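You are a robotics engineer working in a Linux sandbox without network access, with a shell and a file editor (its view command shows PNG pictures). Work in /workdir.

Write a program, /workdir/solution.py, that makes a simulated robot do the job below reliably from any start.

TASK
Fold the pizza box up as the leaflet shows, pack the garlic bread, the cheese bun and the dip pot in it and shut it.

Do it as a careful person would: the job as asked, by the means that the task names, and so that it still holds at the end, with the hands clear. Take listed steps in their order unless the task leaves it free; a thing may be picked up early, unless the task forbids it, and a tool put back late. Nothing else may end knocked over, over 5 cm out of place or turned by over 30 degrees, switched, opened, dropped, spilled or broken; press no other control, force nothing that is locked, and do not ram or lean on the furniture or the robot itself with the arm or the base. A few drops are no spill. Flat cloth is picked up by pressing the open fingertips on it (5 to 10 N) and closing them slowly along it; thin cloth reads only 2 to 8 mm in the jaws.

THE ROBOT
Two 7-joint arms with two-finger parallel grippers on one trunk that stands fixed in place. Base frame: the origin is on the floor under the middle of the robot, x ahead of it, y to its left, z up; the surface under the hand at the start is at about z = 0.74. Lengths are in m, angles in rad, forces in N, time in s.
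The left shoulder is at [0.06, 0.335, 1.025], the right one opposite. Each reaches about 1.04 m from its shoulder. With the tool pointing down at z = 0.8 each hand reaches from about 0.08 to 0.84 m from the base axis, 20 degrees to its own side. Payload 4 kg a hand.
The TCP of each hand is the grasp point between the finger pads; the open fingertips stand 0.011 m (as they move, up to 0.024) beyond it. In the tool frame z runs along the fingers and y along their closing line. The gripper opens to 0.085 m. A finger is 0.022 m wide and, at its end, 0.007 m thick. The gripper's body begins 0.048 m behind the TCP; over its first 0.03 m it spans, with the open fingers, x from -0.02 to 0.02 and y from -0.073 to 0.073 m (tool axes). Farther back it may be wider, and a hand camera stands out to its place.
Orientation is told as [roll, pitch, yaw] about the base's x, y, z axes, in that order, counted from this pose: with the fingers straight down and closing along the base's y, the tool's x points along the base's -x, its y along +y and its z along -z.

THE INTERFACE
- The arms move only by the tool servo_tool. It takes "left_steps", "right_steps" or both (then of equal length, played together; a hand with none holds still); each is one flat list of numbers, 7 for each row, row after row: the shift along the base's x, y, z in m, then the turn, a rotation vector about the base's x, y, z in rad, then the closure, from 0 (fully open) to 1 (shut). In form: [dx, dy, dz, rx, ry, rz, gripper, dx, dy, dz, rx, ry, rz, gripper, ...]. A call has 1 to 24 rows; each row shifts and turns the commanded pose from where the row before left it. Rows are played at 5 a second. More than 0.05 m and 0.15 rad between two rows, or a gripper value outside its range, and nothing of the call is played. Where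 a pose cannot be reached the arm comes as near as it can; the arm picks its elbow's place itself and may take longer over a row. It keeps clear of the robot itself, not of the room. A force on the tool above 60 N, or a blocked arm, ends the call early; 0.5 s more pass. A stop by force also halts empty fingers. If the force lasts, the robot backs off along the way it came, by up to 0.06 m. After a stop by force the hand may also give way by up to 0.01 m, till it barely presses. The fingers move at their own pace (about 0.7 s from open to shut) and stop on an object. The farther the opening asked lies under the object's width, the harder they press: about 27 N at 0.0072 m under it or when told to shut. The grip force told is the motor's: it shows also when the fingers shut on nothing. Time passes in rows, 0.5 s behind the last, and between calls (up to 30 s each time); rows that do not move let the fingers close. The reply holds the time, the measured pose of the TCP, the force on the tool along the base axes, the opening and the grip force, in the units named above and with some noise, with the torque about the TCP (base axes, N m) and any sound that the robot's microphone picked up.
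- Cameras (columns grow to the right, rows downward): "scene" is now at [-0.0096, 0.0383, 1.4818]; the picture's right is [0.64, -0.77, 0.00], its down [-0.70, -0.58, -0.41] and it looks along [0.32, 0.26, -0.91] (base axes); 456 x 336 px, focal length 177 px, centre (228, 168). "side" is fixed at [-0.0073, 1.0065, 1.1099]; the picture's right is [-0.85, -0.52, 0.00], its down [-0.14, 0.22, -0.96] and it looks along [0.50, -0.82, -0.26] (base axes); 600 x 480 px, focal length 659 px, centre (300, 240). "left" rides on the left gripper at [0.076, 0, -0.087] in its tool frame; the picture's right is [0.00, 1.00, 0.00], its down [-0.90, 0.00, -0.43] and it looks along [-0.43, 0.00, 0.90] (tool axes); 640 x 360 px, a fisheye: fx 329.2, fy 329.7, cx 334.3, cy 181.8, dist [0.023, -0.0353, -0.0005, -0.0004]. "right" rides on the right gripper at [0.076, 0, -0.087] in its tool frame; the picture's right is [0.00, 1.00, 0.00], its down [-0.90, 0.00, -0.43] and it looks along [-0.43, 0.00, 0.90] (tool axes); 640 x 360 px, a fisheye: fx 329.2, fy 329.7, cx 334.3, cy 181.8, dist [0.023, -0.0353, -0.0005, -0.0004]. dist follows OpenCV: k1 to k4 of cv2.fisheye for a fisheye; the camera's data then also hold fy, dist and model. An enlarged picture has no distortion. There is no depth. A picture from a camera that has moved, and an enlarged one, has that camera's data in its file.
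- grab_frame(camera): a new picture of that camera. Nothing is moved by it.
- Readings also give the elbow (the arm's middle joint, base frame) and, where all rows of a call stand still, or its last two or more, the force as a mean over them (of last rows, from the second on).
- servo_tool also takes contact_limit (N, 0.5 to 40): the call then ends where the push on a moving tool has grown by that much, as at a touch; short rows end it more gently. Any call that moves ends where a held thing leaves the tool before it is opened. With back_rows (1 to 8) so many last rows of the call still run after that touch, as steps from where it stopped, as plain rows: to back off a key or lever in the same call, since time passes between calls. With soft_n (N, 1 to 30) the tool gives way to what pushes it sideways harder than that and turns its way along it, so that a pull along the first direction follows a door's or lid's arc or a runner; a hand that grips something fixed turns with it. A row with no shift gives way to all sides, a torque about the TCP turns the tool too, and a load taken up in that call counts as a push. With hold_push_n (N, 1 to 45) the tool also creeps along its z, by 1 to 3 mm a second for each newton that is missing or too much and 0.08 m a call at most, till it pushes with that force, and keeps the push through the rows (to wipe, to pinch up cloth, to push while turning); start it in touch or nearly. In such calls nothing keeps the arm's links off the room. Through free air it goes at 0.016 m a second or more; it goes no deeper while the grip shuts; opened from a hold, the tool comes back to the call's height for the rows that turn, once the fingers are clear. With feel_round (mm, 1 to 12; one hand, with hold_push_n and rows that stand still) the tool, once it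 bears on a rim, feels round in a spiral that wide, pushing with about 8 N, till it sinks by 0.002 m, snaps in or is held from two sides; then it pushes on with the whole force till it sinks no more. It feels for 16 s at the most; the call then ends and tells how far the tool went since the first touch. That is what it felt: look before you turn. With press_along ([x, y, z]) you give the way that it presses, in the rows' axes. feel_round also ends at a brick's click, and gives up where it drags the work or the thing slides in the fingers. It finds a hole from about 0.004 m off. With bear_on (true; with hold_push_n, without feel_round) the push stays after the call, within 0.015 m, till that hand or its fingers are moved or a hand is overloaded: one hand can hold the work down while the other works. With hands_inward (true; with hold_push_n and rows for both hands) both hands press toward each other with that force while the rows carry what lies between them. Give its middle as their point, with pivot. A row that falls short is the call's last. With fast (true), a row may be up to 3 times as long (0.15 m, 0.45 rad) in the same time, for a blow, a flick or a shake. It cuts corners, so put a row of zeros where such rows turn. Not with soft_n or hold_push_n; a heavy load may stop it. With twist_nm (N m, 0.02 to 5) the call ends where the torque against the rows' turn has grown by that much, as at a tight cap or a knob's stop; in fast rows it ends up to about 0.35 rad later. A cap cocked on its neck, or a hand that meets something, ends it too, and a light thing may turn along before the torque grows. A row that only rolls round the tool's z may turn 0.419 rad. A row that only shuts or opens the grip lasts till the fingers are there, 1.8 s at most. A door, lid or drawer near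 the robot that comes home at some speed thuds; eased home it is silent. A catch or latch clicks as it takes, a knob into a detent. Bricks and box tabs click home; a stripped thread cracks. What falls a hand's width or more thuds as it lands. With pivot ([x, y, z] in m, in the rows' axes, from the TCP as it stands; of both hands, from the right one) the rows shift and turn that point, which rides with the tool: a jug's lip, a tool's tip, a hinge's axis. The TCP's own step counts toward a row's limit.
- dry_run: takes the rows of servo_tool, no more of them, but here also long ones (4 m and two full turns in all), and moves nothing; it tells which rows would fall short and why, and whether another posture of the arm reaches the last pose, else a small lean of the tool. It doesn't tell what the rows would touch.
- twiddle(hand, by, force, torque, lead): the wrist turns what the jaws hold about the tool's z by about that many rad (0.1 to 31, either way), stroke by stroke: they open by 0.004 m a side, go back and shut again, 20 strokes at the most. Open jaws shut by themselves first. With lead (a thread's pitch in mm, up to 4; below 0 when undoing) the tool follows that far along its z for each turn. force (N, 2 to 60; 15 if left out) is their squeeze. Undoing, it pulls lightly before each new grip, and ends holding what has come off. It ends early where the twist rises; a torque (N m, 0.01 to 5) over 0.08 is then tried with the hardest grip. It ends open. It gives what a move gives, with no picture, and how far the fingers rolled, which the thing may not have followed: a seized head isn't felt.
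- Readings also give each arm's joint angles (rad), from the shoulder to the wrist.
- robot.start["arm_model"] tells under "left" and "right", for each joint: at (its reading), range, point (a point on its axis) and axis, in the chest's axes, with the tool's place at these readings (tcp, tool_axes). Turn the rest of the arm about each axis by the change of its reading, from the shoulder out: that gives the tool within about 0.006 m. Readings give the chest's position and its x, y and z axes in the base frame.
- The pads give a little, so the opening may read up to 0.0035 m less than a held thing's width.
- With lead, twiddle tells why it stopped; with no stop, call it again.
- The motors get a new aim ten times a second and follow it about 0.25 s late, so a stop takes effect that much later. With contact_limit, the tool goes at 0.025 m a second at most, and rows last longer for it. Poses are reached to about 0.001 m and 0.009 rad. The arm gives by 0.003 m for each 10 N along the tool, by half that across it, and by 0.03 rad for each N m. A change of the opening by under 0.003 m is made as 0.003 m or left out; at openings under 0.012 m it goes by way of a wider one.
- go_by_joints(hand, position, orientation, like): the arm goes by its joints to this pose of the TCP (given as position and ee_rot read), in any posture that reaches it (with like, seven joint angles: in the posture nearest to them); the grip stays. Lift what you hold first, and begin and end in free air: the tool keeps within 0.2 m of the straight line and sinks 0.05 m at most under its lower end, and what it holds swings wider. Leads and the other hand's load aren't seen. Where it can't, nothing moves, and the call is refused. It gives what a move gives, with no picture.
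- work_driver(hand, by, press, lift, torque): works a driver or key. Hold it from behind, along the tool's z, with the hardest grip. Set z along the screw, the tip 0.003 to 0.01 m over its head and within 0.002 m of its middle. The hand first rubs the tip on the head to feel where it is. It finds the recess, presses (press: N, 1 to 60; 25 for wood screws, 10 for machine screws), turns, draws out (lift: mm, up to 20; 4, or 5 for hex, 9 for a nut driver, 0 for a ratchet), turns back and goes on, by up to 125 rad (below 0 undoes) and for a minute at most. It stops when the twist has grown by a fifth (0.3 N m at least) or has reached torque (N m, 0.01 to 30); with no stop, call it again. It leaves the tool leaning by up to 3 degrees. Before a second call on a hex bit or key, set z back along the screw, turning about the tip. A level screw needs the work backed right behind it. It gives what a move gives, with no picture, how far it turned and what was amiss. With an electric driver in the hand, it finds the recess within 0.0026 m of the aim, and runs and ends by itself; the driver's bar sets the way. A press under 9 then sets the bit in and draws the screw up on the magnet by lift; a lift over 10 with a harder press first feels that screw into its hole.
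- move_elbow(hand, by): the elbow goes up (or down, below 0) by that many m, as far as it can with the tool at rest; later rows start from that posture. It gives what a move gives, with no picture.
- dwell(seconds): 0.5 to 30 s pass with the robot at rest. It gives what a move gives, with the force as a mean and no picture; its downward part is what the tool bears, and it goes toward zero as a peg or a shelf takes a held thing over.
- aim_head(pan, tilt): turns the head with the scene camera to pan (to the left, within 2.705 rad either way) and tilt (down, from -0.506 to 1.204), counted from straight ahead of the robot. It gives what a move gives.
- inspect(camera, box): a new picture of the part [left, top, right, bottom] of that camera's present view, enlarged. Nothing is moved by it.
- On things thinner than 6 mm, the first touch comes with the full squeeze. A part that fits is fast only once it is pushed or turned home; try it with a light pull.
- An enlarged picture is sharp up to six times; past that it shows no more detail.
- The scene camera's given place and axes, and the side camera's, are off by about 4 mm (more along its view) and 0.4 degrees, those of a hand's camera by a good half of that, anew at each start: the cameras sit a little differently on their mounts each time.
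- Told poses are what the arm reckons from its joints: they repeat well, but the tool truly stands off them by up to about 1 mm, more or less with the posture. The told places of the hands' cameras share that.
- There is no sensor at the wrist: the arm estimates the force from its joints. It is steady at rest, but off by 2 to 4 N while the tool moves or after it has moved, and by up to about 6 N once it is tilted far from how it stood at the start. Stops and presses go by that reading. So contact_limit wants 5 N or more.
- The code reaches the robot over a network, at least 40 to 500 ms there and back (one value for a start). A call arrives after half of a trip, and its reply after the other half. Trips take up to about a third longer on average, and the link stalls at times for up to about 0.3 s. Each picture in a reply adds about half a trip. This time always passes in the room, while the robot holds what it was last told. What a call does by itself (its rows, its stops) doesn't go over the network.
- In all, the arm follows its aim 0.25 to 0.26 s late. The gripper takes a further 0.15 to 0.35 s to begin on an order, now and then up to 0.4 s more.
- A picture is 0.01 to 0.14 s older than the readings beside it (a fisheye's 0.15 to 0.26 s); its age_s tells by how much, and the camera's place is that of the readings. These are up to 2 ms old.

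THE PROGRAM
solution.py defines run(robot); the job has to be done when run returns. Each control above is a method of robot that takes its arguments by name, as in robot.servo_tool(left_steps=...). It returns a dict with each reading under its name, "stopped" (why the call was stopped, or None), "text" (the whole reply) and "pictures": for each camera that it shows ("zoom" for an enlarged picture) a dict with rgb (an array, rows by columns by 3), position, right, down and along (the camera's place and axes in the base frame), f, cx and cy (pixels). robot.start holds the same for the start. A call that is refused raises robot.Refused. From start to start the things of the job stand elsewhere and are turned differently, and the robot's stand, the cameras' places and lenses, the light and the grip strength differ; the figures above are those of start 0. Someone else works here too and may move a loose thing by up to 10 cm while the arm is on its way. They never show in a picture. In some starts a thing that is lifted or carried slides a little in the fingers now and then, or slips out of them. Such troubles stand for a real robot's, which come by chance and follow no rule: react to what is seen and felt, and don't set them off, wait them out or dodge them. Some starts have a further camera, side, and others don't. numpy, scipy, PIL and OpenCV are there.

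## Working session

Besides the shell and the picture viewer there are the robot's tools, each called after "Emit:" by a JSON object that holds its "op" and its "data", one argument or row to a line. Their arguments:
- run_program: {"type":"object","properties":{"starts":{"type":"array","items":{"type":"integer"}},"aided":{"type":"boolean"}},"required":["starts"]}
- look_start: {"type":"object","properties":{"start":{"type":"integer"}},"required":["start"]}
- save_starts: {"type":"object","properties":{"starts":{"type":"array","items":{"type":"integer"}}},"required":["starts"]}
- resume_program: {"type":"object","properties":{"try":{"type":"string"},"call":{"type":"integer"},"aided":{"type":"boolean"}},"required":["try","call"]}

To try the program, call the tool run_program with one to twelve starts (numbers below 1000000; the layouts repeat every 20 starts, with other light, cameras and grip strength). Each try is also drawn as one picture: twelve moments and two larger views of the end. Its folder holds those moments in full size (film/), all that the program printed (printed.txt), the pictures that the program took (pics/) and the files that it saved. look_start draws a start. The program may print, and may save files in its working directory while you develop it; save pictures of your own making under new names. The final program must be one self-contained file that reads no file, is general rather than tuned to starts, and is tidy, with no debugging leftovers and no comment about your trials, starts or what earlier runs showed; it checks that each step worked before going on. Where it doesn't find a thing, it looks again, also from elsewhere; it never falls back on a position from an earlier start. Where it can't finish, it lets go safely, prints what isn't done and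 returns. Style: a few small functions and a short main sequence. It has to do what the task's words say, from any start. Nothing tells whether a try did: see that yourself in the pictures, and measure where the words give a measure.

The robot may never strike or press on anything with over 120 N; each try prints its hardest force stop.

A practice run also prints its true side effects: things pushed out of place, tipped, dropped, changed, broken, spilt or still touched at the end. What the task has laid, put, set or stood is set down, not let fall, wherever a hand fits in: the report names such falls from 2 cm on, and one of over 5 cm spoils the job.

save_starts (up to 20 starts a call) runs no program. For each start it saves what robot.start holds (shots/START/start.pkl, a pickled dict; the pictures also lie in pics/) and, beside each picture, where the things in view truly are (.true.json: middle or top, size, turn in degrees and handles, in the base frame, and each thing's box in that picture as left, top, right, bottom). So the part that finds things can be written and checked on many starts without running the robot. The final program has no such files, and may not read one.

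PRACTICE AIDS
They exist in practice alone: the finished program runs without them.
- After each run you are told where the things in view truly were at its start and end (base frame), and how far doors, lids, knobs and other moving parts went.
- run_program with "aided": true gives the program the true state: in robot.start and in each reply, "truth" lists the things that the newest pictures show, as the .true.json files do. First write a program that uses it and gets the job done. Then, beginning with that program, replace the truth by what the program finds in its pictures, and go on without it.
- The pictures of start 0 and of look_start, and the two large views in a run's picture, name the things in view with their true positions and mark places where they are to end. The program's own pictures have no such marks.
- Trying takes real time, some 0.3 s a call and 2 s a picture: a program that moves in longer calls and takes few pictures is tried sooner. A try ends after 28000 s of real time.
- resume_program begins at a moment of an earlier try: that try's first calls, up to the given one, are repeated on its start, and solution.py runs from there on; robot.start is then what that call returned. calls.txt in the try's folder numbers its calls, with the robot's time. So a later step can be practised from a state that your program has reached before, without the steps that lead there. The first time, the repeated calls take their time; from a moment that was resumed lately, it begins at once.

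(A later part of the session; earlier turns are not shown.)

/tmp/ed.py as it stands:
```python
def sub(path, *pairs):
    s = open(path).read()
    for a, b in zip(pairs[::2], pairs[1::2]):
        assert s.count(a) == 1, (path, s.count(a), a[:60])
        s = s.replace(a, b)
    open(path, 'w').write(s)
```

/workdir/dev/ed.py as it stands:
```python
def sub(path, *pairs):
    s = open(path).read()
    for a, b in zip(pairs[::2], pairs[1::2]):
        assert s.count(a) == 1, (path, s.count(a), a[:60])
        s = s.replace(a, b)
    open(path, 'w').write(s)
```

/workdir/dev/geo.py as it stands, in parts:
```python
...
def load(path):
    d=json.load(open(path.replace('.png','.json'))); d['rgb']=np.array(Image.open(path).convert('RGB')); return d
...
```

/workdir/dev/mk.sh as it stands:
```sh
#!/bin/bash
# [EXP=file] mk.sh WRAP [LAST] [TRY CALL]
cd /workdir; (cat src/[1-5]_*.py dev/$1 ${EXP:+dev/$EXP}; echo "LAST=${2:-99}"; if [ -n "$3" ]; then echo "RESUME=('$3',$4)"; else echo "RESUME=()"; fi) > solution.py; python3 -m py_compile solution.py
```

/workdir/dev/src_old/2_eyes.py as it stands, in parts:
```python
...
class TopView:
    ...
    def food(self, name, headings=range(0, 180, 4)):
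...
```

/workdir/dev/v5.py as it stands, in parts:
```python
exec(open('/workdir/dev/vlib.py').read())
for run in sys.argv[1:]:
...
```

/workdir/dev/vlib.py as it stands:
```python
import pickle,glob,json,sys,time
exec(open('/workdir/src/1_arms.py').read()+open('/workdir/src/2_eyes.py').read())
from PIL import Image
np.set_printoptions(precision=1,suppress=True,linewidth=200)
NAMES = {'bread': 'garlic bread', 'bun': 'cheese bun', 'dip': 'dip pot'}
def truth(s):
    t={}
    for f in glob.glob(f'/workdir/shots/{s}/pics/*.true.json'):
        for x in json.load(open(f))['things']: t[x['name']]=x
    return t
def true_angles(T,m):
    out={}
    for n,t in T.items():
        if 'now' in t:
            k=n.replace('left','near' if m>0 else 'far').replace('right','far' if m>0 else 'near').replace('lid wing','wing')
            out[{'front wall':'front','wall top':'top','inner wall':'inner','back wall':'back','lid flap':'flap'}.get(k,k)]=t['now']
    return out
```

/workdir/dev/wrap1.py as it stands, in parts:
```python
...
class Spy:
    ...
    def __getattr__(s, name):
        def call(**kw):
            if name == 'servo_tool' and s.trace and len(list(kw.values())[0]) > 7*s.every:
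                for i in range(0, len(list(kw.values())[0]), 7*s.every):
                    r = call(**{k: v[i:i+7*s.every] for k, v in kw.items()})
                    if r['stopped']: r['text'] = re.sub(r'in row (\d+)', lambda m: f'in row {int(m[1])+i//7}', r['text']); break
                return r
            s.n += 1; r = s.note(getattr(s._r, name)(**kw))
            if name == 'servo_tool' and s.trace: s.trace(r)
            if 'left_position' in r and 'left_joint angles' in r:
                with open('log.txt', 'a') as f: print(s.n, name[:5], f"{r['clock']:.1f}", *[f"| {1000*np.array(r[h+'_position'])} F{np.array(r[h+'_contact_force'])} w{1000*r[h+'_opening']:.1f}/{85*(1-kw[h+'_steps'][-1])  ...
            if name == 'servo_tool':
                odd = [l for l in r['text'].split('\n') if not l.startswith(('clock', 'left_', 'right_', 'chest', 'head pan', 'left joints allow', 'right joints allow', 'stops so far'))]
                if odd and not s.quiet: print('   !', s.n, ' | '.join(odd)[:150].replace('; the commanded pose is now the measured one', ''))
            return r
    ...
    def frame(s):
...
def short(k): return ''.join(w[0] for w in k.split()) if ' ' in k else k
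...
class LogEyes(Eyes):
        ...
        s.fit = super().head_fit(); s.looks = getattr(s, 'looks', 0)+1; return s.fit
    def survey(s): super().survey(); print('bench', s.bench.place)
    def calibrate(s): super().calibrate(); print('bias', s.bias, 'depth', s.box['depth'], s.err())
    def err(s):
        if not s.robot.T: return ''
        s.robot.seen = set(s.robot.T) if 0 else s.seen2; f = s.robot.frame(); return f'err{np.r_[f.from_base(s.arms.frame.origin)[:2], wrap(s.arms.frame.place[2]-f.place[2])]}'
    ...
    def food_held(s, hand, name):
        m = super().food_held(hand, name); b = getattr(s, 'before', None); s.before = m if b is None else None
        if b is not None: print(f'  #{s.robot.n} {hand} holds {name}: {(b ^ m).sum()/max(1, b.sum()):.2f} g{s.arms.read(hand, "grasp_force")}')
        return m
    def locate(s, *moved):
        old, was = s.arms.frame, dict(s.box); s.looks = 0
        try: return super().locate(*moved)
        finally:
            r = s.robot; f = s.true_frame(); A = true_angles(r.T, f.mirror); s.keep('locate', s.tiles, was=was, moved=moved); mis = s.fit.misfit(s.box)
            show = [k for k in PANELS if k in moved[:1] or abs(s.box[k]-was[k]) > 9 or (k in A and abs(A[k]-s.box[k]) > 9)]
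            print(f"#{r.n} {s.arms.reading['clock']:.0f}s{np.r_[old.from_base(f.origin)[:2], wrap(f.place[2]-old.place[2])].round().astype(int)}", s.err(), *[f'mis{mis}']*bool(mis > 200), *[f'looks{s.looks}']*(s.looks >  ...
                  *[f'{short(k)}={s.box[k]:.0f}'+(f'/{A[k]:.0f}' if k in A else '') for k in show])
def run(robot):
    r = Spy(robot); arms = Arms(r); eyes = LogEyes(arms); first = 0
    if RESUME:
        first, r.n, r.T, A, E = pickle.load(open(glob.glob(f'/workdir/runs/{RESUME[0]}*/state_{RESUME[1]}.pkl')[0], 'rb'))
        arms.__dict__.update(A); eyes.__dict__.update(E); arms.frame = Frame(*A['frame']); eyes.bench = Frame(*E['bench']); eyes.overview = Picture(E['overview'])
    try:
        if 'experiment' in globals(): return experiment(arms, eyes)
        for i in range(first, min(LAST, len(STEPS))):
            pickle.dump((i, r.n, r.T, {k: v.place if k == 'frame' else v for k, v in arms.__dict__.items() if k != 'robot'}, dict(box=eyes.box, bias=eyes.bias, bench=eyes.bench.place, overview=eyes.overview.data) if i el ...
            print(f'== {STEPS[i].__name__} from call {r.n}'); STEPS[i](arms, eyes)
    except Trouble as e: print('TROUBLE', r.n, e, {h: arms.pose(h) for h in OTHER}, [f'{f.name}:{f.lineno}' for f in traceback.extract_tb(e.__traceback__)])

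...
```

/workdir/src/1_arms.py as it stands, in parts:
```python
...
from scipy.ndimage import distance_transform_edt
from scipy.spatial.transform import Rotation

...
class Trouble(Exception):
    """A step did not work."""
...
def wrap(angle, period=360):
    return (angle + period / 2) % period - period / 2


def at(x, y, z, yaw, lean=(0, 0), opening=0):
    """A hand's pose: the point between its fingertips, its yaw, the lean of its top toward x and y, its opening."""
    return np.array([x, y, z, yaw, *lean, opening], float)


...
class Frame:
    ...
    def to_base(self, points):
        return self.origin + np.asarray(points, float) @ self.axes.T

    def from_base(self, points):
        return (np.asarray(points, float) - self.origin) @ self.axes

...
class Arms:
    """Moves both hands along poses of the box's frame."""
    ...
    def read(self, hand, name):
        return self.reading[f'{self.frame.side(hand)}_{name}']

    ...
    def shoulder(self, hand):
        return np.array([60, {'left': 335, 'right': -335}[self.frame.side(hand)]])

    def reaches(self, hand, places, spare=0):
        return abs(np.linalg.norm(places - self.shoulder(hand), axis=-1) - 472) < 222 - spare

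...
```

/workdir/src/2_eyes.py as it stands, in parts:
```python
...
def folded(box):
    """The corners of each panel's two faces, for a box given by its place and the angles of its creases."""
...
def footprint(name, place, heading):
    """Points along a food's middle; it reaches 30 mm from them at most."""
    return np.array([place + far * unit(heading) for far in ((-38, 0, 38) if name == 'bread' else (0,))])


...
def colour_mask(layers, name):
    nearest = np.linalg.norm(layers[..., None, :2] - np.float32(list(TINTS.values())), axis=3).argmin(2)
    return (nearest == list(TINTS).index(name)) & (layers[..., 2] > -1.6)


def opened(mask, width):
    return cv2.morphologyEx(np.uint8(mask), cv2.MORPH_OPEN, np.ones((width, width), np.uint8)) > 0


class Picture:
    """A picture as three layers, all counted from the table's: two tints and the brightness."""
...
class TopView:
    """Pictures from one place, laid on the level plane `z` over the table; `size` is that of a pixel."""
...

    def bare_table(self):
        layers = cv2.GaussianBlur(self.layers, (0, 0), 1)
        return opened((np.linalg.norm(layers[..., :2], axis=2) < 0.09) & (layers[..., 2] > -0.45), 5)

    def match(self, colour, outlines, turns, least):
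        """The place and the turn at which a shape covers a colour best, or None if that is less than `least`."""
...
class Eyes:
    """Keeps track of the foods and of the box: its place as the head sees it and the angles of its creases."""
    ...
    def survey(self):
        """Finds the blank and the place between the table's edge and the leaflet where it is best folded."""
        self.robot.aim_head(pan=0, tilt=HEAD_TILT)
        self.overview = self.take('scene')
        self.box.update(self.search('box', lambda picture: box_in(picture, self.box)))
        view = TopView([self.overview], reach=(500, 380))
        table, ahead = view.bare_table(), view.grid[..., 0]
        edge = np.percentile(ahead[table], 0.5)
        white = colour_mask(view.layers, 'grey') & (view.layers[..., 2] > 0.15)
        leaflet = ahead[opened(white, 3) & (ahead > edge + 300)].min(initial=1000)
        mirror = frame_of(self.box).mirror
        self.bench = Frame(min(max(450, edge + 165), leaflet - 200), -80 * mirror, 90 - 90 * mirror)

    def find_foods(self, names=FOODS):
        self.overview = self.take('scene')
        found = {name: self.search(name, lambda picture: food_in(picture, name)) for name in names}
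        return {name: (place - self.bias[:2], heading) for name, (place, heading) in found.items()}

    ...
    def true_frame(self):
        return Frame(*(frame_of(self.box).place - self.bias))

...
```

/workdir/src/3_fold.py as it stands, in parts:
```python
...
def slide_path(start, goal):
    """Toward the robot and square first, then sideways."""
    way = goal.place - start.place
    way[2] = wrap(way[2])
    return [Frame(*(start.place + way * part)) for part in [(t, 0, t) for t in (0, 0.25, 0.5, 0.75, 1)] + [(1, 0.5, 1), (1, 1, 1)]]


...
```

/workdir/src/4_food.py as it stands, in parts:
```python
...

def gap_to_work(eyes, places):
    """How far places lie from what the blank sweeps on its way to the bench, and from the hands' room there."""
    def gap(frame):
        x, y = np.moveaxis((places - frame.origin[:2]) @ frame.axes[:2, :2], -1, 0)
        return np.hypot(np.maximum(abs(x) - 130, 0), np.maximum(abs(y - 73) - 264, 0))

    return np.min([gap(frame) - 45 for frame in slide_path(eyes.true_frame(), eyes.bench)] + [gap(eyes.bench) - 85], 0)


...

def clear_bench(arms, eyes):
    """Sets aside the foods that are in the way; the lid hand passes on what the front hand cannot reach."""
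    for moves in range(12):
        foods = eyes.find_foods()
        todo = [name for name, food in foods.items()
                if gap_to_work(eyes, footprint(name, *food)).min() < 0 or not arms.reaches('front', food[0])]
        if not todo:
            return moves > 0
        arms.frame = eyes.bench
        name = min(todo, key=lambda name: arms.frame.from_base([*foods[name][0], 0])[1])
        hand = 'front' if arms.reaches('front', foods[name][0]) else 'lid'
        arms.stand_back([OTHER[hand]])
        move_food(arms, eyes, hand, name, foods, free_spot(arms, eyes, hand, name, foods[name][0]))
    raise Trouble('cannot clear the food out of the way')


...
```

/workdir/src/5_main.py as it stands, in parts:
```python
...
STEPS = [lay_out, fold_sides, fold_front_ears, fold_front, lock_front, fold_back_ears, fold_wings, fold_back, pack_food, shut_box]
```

View /workdir/runs/070_start8/film.png

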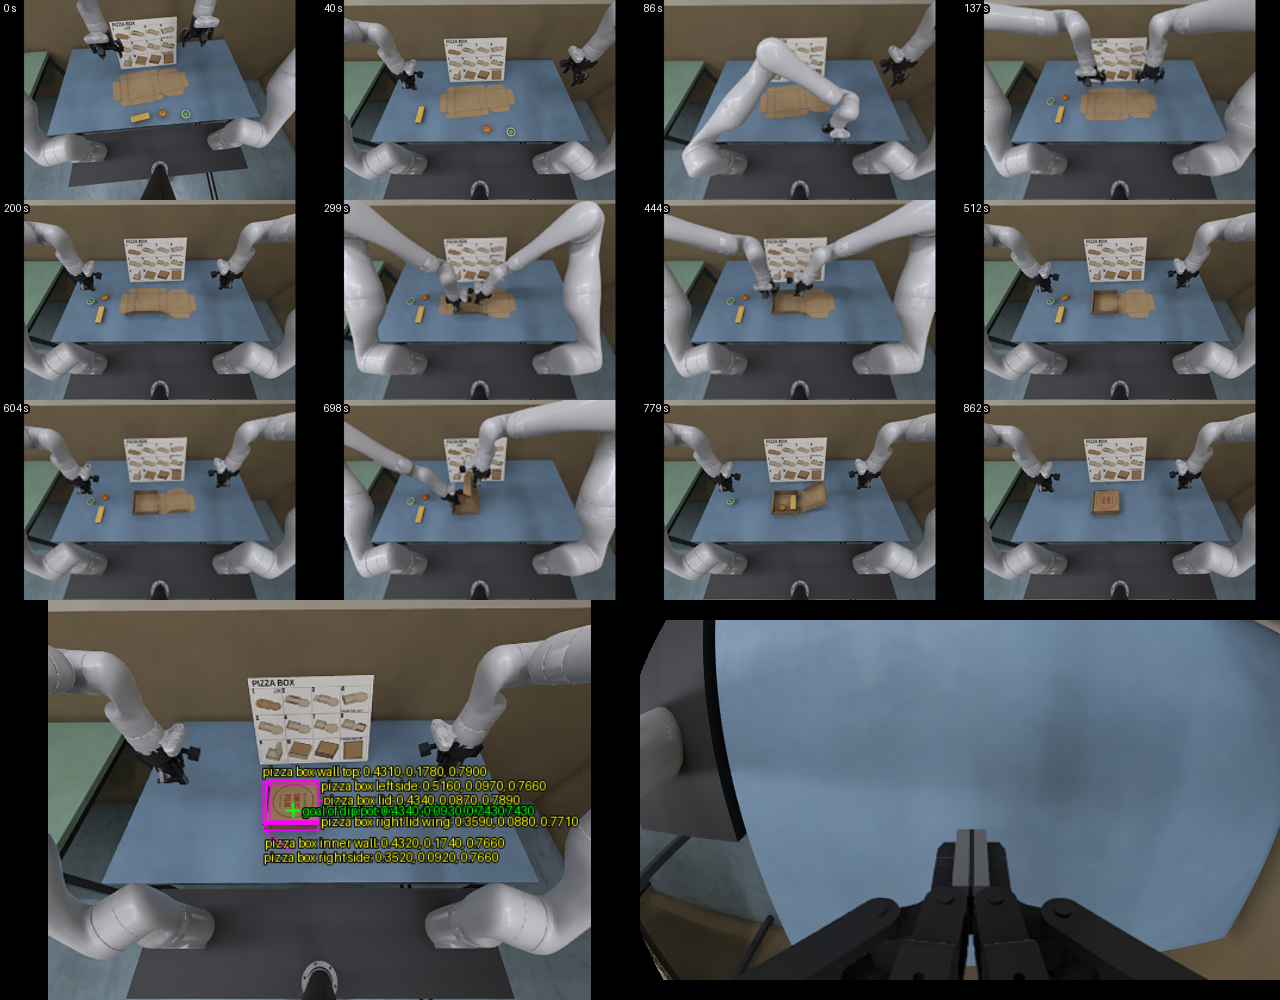

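```bash
cd /workdir && python3 - <<'E'
import sys; sys.path.insert(0,'/workdir/dev')
from ed import sub
sub('src/2_eyes.py','''        view = TopView([self.overview], reach=(500, 380))
        table, ahead = view.bare_table(), view.grid[..., 0]
        edge = np.percentile(ahead[table], 0.5)
        white = colour_mask(view.layers, 'grey') & (view.layers[..., 2] > 0.15)
        leaflet = ahead[opened(white, 3) & (ahead > edge + 300)].min(initial=1000)
''','''        view = TopView([self.overview])
        (ahead, across), layers = np.moveaxis(view.grid, 2, 0), cv2.GaussianBlur(view.layers, (0, 0), 1)
        bare = opened((np.linalg.norm(layers[..., :2], axis=2) < 0.09) & (layers[..., 2] > -0.45), 7)
        edge = np.percentile(ahead[bare], 0.5)
        white = opened(colour_mask(view.layers, 'grey') & (layers[..., 2] > 0.15), 3)
        leaflet = ahead[white & (ahead > edge + 300) & (abs(across) < 380)].min(initial=1000)
        table = cv2.fillConvexPoly(np.zeros(bare.shape, np.uint8), cv2.convexHull(cv2.findNonZero(np.uint8(bare))), 1)
        self.table = view.grid[(distance_transform_edt(table) * view.size > 50) & (ahead < leaflet - 40)]
''','''    def bare_table(self):
        layers = cv2.GaussianBlur(self.layers, (0, 0), 1)
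        return opened((np.linalg.norm(layers[..., :2], axis=2) < 0.09) & (layers[..., 2] > -0.45), 5)

''','',
'''"""Finds the blank and the place between the table's edge and the leaflet where it is best folded."""''','''"""Finds the blank, the table's usable points and the bench: the place between edge and leaflet to fold at."""''')
s=open('src/4_food.py').read()
a=s.index('def gap_to_work'); b=s.index('def clear_bench')
s=s[:a]+'''def gap_to(frame, places):
    """How far places lie from the flat blank."""
    x, y = ((places - frame.origin[:2]) @ frame.axes[:2, :2]).T
    return np.hypot(np.maximum(abs(x) - 130, 0), np.maximum(abs(y - 73) - 264, 0))


def gap_to_work(eyes, places):
    """How far a food at these places is clear of the blank's way to the bench, and of the hands' room there."""
    sweep = [gap_to(frame, places) - 45 for frame in slide_path(eyes.true_frame(), eyes.bench)]
    return np.min(sweep + [gap_to(eyes.bench, places) - 85], 0)


def free_spot(arms, eyes, hand, name, foods):
    """A spot that the front hand reaches: for that hand one clear of the work, for the lid hand the nearest."""
    spots = eyes.table[arms.reaches(hand, eyes.table, 20) & arms.reaches('front', eyes.table, 20)]
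    others = np.vstack([footprint(other, *foods[other]) for other in foods if other != name])
    for shift in footprint(name, 0, 0):
        ends = spots + shift
        clear = gap_to_work(eyes, ends) > 25 if hand == 'front' else gap_to(eyes.true_frame(), ends) > 50
        spots = spots[clear & (cdist(ends, others).min(1) > 76) & (ends[:, 0] >= eyes.table[:, 0].min())]
        if not len(spots):
            raise Trouble(f'no room to set the {name} aside')
    cost = spots[:, 0] + 2 * gap_to(eyes.bench, spots) if hand == 'front' else np.linalg.norm(spots - arms.shoulder('front'), axis=1) / 2 + np.linalg.norm(spots - foods[name][0], axis=1)
    return arms.frame.from_base([*spots[cost.argmin()], 0])[:2]


'''+s[b:]
s=s.replace("free_spot(arms, eyes, hand, name, foods[name][0])","free_spot(arms, eyes, hand, name, foods)")
open('src/4_food.py','w').write(s)
sub('src/1_arms.py',"from scipy.spatial.transform","from scipy.spatial.distance import cdist\nfrom scipy.spatial.transform")
sub('dev/wrap1.py',"dict(box=eyes.box,","dict(table=eyes.table, box=eyes.box,")
E
cat > dev/v6.py <<'E'
exec(open('/workdir/dev/vlib.py').read()+open('src/3_fold.py').read()+open('src/4_food.py').read())
class R:
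    def aim_head(s,**k): pass
    def grab_frame(s,camera): return s.start
for s in range(20):
    r=R(); r.start=pickle.load(open(f'shots/{s}/start.pkl','rb')); arms=Arms(r); eyes=Eyes(arms); eyes.survey(); foods=eyes.find_foods(); arms.frame=eyes.bench; out=[]
    t=truth(s).get('leaflet')
    try:
      for k in range(8):
        todo=[name for name, food in foods.items() if gap_to_work(eyes, footprint(name, *food)).min() < 0 or not arms.reaches('front', food[0])]
        if not todo: break
        name = min(todo, key=lambda name: arms.frame.from_base([*foods[name][0], 0])[1]); hand = 'front' if arms.reaches('front', foods[name][0]) else 'lid'
        p=arms.frame.to_base([*free_spot(arms,eyes,hand,name,foods),0])[:2]; foods[name]=(p,0); out.append(f'{"*"*(hand=="lid")}{name[:3]} {p[0]:.0f},{p[1]:.0f}')
    except Trouble as e: out.append(str(e))
    print(s,f'bench {eyes.bench.place[0]:.0f} x {eyes.table[:,0].min():.0f}..{eyes.table[:,0].max():.0f} y {eyes.table[:,1].min():.0f}..{eyes.table[:,1].max():.0f}',*out)
E
python3 dev/v6.py
```

```text
0 bench 435 x 270..590 y -555..695 dip 330,-385 bun 410,-385 bre 310,-460
1 bench 530 x 410..750 y -700..545 bre 450,385 bun 565,385 dip 425,460
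2 bench 535 x 410..725 y -700..490 bre 450,385 bun 565,385 dip 425,460
3 bench 450 x 265..665 y -700..555 bre 330,385 bun 445,385 dip 305,460
4 bench 485 x 365..690 y -605..595 dip 365,-385 bun 445,-385 bre 560,-385
5 bench 470 x 310..775 y -700..460 bre 385,385 bun 500,385 *dip 400,-245 dip 580,385
6 bench 450 x 300..615 y -605..605 bre 340,385 bun 455,385 dip 300,465
7 bench 450 x 315..645 y -700..500 bre 355,385 bun 470,385 dip 315,465
8 bench 450 x 230..605 y -610..605 bre 330,385 bun 445,385
9 bench 525 x 405..745 y -700..550 bre 445,385 bun 560,385 *dip 415,-235 dip 420,460
10 bench 535 x 410..760 y -700..450 dip 415,-385 bun 495,-385 bre 450,-465
11 bench 490 x 370..695 y -640..555 bre 410,385 dip 525,385 bun 385,460
12 bench 450 x 265..630 y -640..560 bun 330,-385 dip 410,-385 bre 305,-460
13 bench 475 x 355..695 y -700..495 bre 395,385 bun 510,385 dip 370,460
14 bench 450 x 270..675 y -700..505 bre 330,385 bun 445,385 dip 305,460
15 bench 450 x 320..660 y -600..595 bre 360,385 bun 475,385 dip 320,465
16 bench 420 x 230..575 y -700..500 bre 330,385 bun 445,385 dip 305,460
17 bench 475 x 355..640 y -545..695 bre 395,425 bun 370,500 dip 510,435
18 bench 490 x 355..645 y -700..455 bre 395,385 dip 510,385 *bun 365,-265 bun 590,385
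19 bench 450 x 320..655 y -560..635 bre 360,430 bun 475,425 dip 320,510
```

```bash
cd /workdir && cat > dev/v7.py <<'E'
exec(open('/workdir/dev/vlib.py').read())
np.set_printoptions(precision=2)
EDGE = [.22, .39, .38, .23, .32, .38, .27, .27, .18, .37, .38, .33, .23, .33, .23, .28, .17, .32, .34, .28]
rows=[]
for s in range(20):
    pic=Picture(pickle.load(open(f'shots/{s}/start.pkl','rb'))['pictures']['scene']); v=TopView([pic]); L=cv2.GaussianBlur(v.layers,(0,0),1); x,y=np.moveaxis(v.grid,2,0); x=x-EDGE[s]*1000
    c=np.linalg.norm(L[...,:2],axis=2); fl=(x<-40)&(abs(y)<600)&(c<.09)&(L[...,2]>-1.5); tb=(x>15)&(x<300)&(abs(y)<480)&(c<.09)
    print(s,'floor n',fl.sum(),np.percentile(L[fl],[50,99],axis=0).T.ravel() if fl.any() else '','table',np.percentile(L[tb][:,2],[1,10]),np.percentile(c[tb],[90]))
E
python3 dev/v7.py
```

```text
0 floor n 26 [ 0.07  0.07  0.05  0.08 -1.23 -1.14] table [-0.14 -0.09] [0.03]
1 floor n 218 [ 0.04  0.05  0.08  0.08 -0.42 -0.11] table [-0.21 -0.14] [0.02]
2 floor n 394 [ 0.04  0.07  0.07  0.09 -0.65 -0.45] table [-0.14 -0.09] [0.02]
3 floor n 60 [ 0.03  0.05  0.07  0.09 -0.52 -0.44] table [-0.3  -0.15] [0.03]
4 floor n 2 [ 0.05  0.05  0.07  0.08 -0.25 -0.24] table [-0.29 -0.17] [0.02]
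5 floor n 1029 [ 0.04  0.05  0.07  0.08 -0.49 -0.06] table [-0.16 -0.09] [0.02]
6 floor n 284 [ 0.03  0.06  0.07  0.09 -0.95 -0.01] table [-0.18 -0.08] [0.02]
7 floor n 39 [ 0.06  0.07  0.05  0.07 -1.38 -0.51] table [-0.24 -0.08] [0.02]
8 floor n 0  table [-0.19 -0.11] [0.02]
9 floor n 413 [ 0.04  0.06  0.08  0.09 -0.36  0.05] table [-0.22 -0.08] [0.03]
10 floor n 378 [ 0.04  0.05  0.08  0.09 -0.44 -0.05] table [-0.13 -0.08] [0.03]
11 floor n 60 [ 0.04  0.07  0.06  0.08 -1.35 -0.25] table [-0.32 -0.14] [0.02]
12 floor n 0  table [-0.16 -0.08] [0.02]
13 floor n 10 [ 0.03  0.05  0.08  0.09 -0.8  -0.67] table [-0.14 -0.06] [0.03]
14 floor n 19 [-0.    0.04  0.07  0.09 -1.21 -0.75] table [-0.15 -0.06] [0.02]
15 floor n 28 [ 0.04  0.05  0.08  0.09 -0.43 -0.15] table [-0.24 -0.12] [0.02]
16 floor n 0  table [-0.24 -0.05] [0.03]
17 floor n 42 [ 0.03  0.06  0.07  0.09 -0.91 -0.6 ] table [-0.14 -0.1 ] [0.02]
18 floor n 407 [ 0.04  0.05  0.08  0.09 -0.46 -0.06] table [-0.24 -0.04] [0.03]
19 floor n 0  table [-0.14 -0.1 ] [0.03]
```

```bash
cd /workdir && python3 - <<'E'
import sys; sys.path.insert(0,'/workdir/dev')
from ed import sub
sub('src/2_eyes.py',"axis=2) < 0.09) & (layers[..., 2] > -0.45), 7)","axis=2) < 0.05) & (layers[..., 2] > -0.45), 7)","view.size > 50)","view.size > 55)")
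sub('src/4_food.py','''    """How far a food at these places is clear of the blank's way to the bench, and of the hands' room there."""
    sweep = [gap_to(frame, places) - 45 for frame in slide_path(eyes.true_frame(), eyes.bench)]
    return np.min(sweep + [gap_to(eyes.bench, places) - 85], 0)''','''    """How far a food at these places is clear of the blank's way to the bench, and beyond its front end there."""
    sweep = [gap_to(frame, places) - 45 for frame in slide_path(eyes.true_frame(), eyes.bench)]
    return np.min(sweep + [-275 - (places - eyes.bench.origin[:2]) @ eyes.bench.axes[:2, 1]], 0)''')
sub('dev/wrap1.py','''            print(f"#{r.n} {s.arms.reading['clock']:.0f}s{np.r_[old.from_base(f.origin)[:2], wrap(f.place[2]-old.place[2])].round().astype(int)}", s.err(), *[f'mis{mis}']*bool(mis > 200), *[f'looks{s.looks}']*(s.looks > 1),
                  *[f'{short(k)}={s.box[k]:.0f}'+(f'/{A[k]:.0f}' if k in A else '') for k in show])''',
'''            d = np.r_[old.from_base(f.origin)[:2], wrap(f.place[2]-old.place[2])].round().astype(int); e = s.err(); e = e if e and np.abs(s.e).max() > 1.4 else ''
            out = [f'd{d}']*bool(np.abs(d).max() > 3)+[e]*bool(e)+[f'mis{mis}']*bool(mis > 300)+[f'looks{s.looks}']*(s.looks > 1)
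            out += [f'{short(k)}={s.box[k]:.0f}'+(f'/{A[k]:.0f}' if k in A and abs(A[k]-s.box[k]) > 3 else '') for k in show if k in moved[:1] or 'front ear' not in k or not s.box['inner']]
            if out: print(f'#{r.n}', *out, end='; ')''',
'''f = s.robot.frame(); return f'err{np.r_[f.from_base(s.arms.frame.origin)[:2], wrap(s.arms.frame.place[2]-f.place[2])]}\'''','''f = s.robot.frame(); s.e = np.r_[f.from_base(s.arms.frame.origin)[:2], wrap(s.arms.frame.place[2]-f.place[2])]; return f'err{s.e}\'''',
'''print(f'  #{s.robot.n} {hand} holds {name}: {(b ^ m).sum()/max(1, b.sum()):.2f} g{s.arms.read(hand, "grasp_force")}')''','''print(f'#{s.robot.n} {hand[0]} {name} {(b ^ m).sum()/max(1, b.sum()):.2f} g{s.arms.read(hand, "grasp_force")}', end='; ')''',
"print(f'== {STEPS[i].__name__} from call {r.n}')","print(f'\\n== {STEPS[i].__name__} {r.n}', end=': ')",
"print('   !', s.n, ' | '.join(odd)[:150].replace('; the commanded pose is now the measured one', ''))","print(f'!{s.n}', ' | '.join(odd)[:150].replace('; the commanded pose is now the measured one', '').replace('the held thing left the tool', 'HTL'), end='; ')",
"print('bench', s.bench.place)","print('bench', s.bench.place, end='; ')","s.err())\n    def err","s.err(), end='')\n    def err")
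E
python3 dev/v6.py | cut -c1-110; dev/mk.sh wrap1.py
```

```text
0 bench 435 x 280..590 y -545..635 dip 330,-385 bun 410,-385 bre 320,-465
1 bench 535 x 425..750 y -700..535 bre 465,385 bun 580,385 dip 425,465
2 bench 535 x 420..725 y -700..485 bre 460,385 bun 575,385 dip 435,460
3 bench 450 x 275..665 y -700..545 bre 330,385 bun 445,385 dip 305,460
4 bench 485 x 375..690 y -595..585 dip 375,-385 bun 455,-385 bre 570,-385
5 bench 545 x 430..775 y -700..455 bre 470,385 bun 585,385 *dip 430,-225 dip 665,385
6 bench 450 x 310..615 y -590..595 bre 350,385 bun 465,385 dip 310,465
7 bench 450 x 325..645 y -700..490 bre 365,385 bun 480,385 dip 325,465
8 bench 450 x 240..605 y -600..595 bre 330,385 bun 445,385 dip 305,460
9 bench 530 x 420..745 y -700..540 bre 460,385 bun 575,385 *dip 420,-230 dip 420,465
10 bench 540 x 425..760 y -700..445 dip 425,-385 bun 505,-385 bre 620,-385
11 bench 495 x 385..695 y -625..545 bre 425,385 dip 540,385 bun 385,465
12 bench 450 x 275..630 y -630..550 bun 330,-385 dip 410,-385 bre 315,-460
13 bench 480 x 370..695 y -700..485 bre 410,385 bun 525,385 dip 370,465
14 bench 450 x 280..675 y -700..495 bre 330,385 bun 445,385 dip 305,460
15 bench 450 x 330..660 y -590..585 bre 370,385 bun 485,385 dip 330,465
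16 bench 420 x 240..575 y -700..490 bre 330,385 bun 445,385 dip 305,460
17 bench 480 x 370..640 y -535..695 bre 410,430 bun 370,510 dip 535,430
18 bench 490 x 380..645 y -700..445 bre 420,385 dip 535,385 *bun 380,-255 bun 615,385
19 bench 450 x 330..655 y -545..630 bre 370,430 bun 485,425 dip 345,505
```

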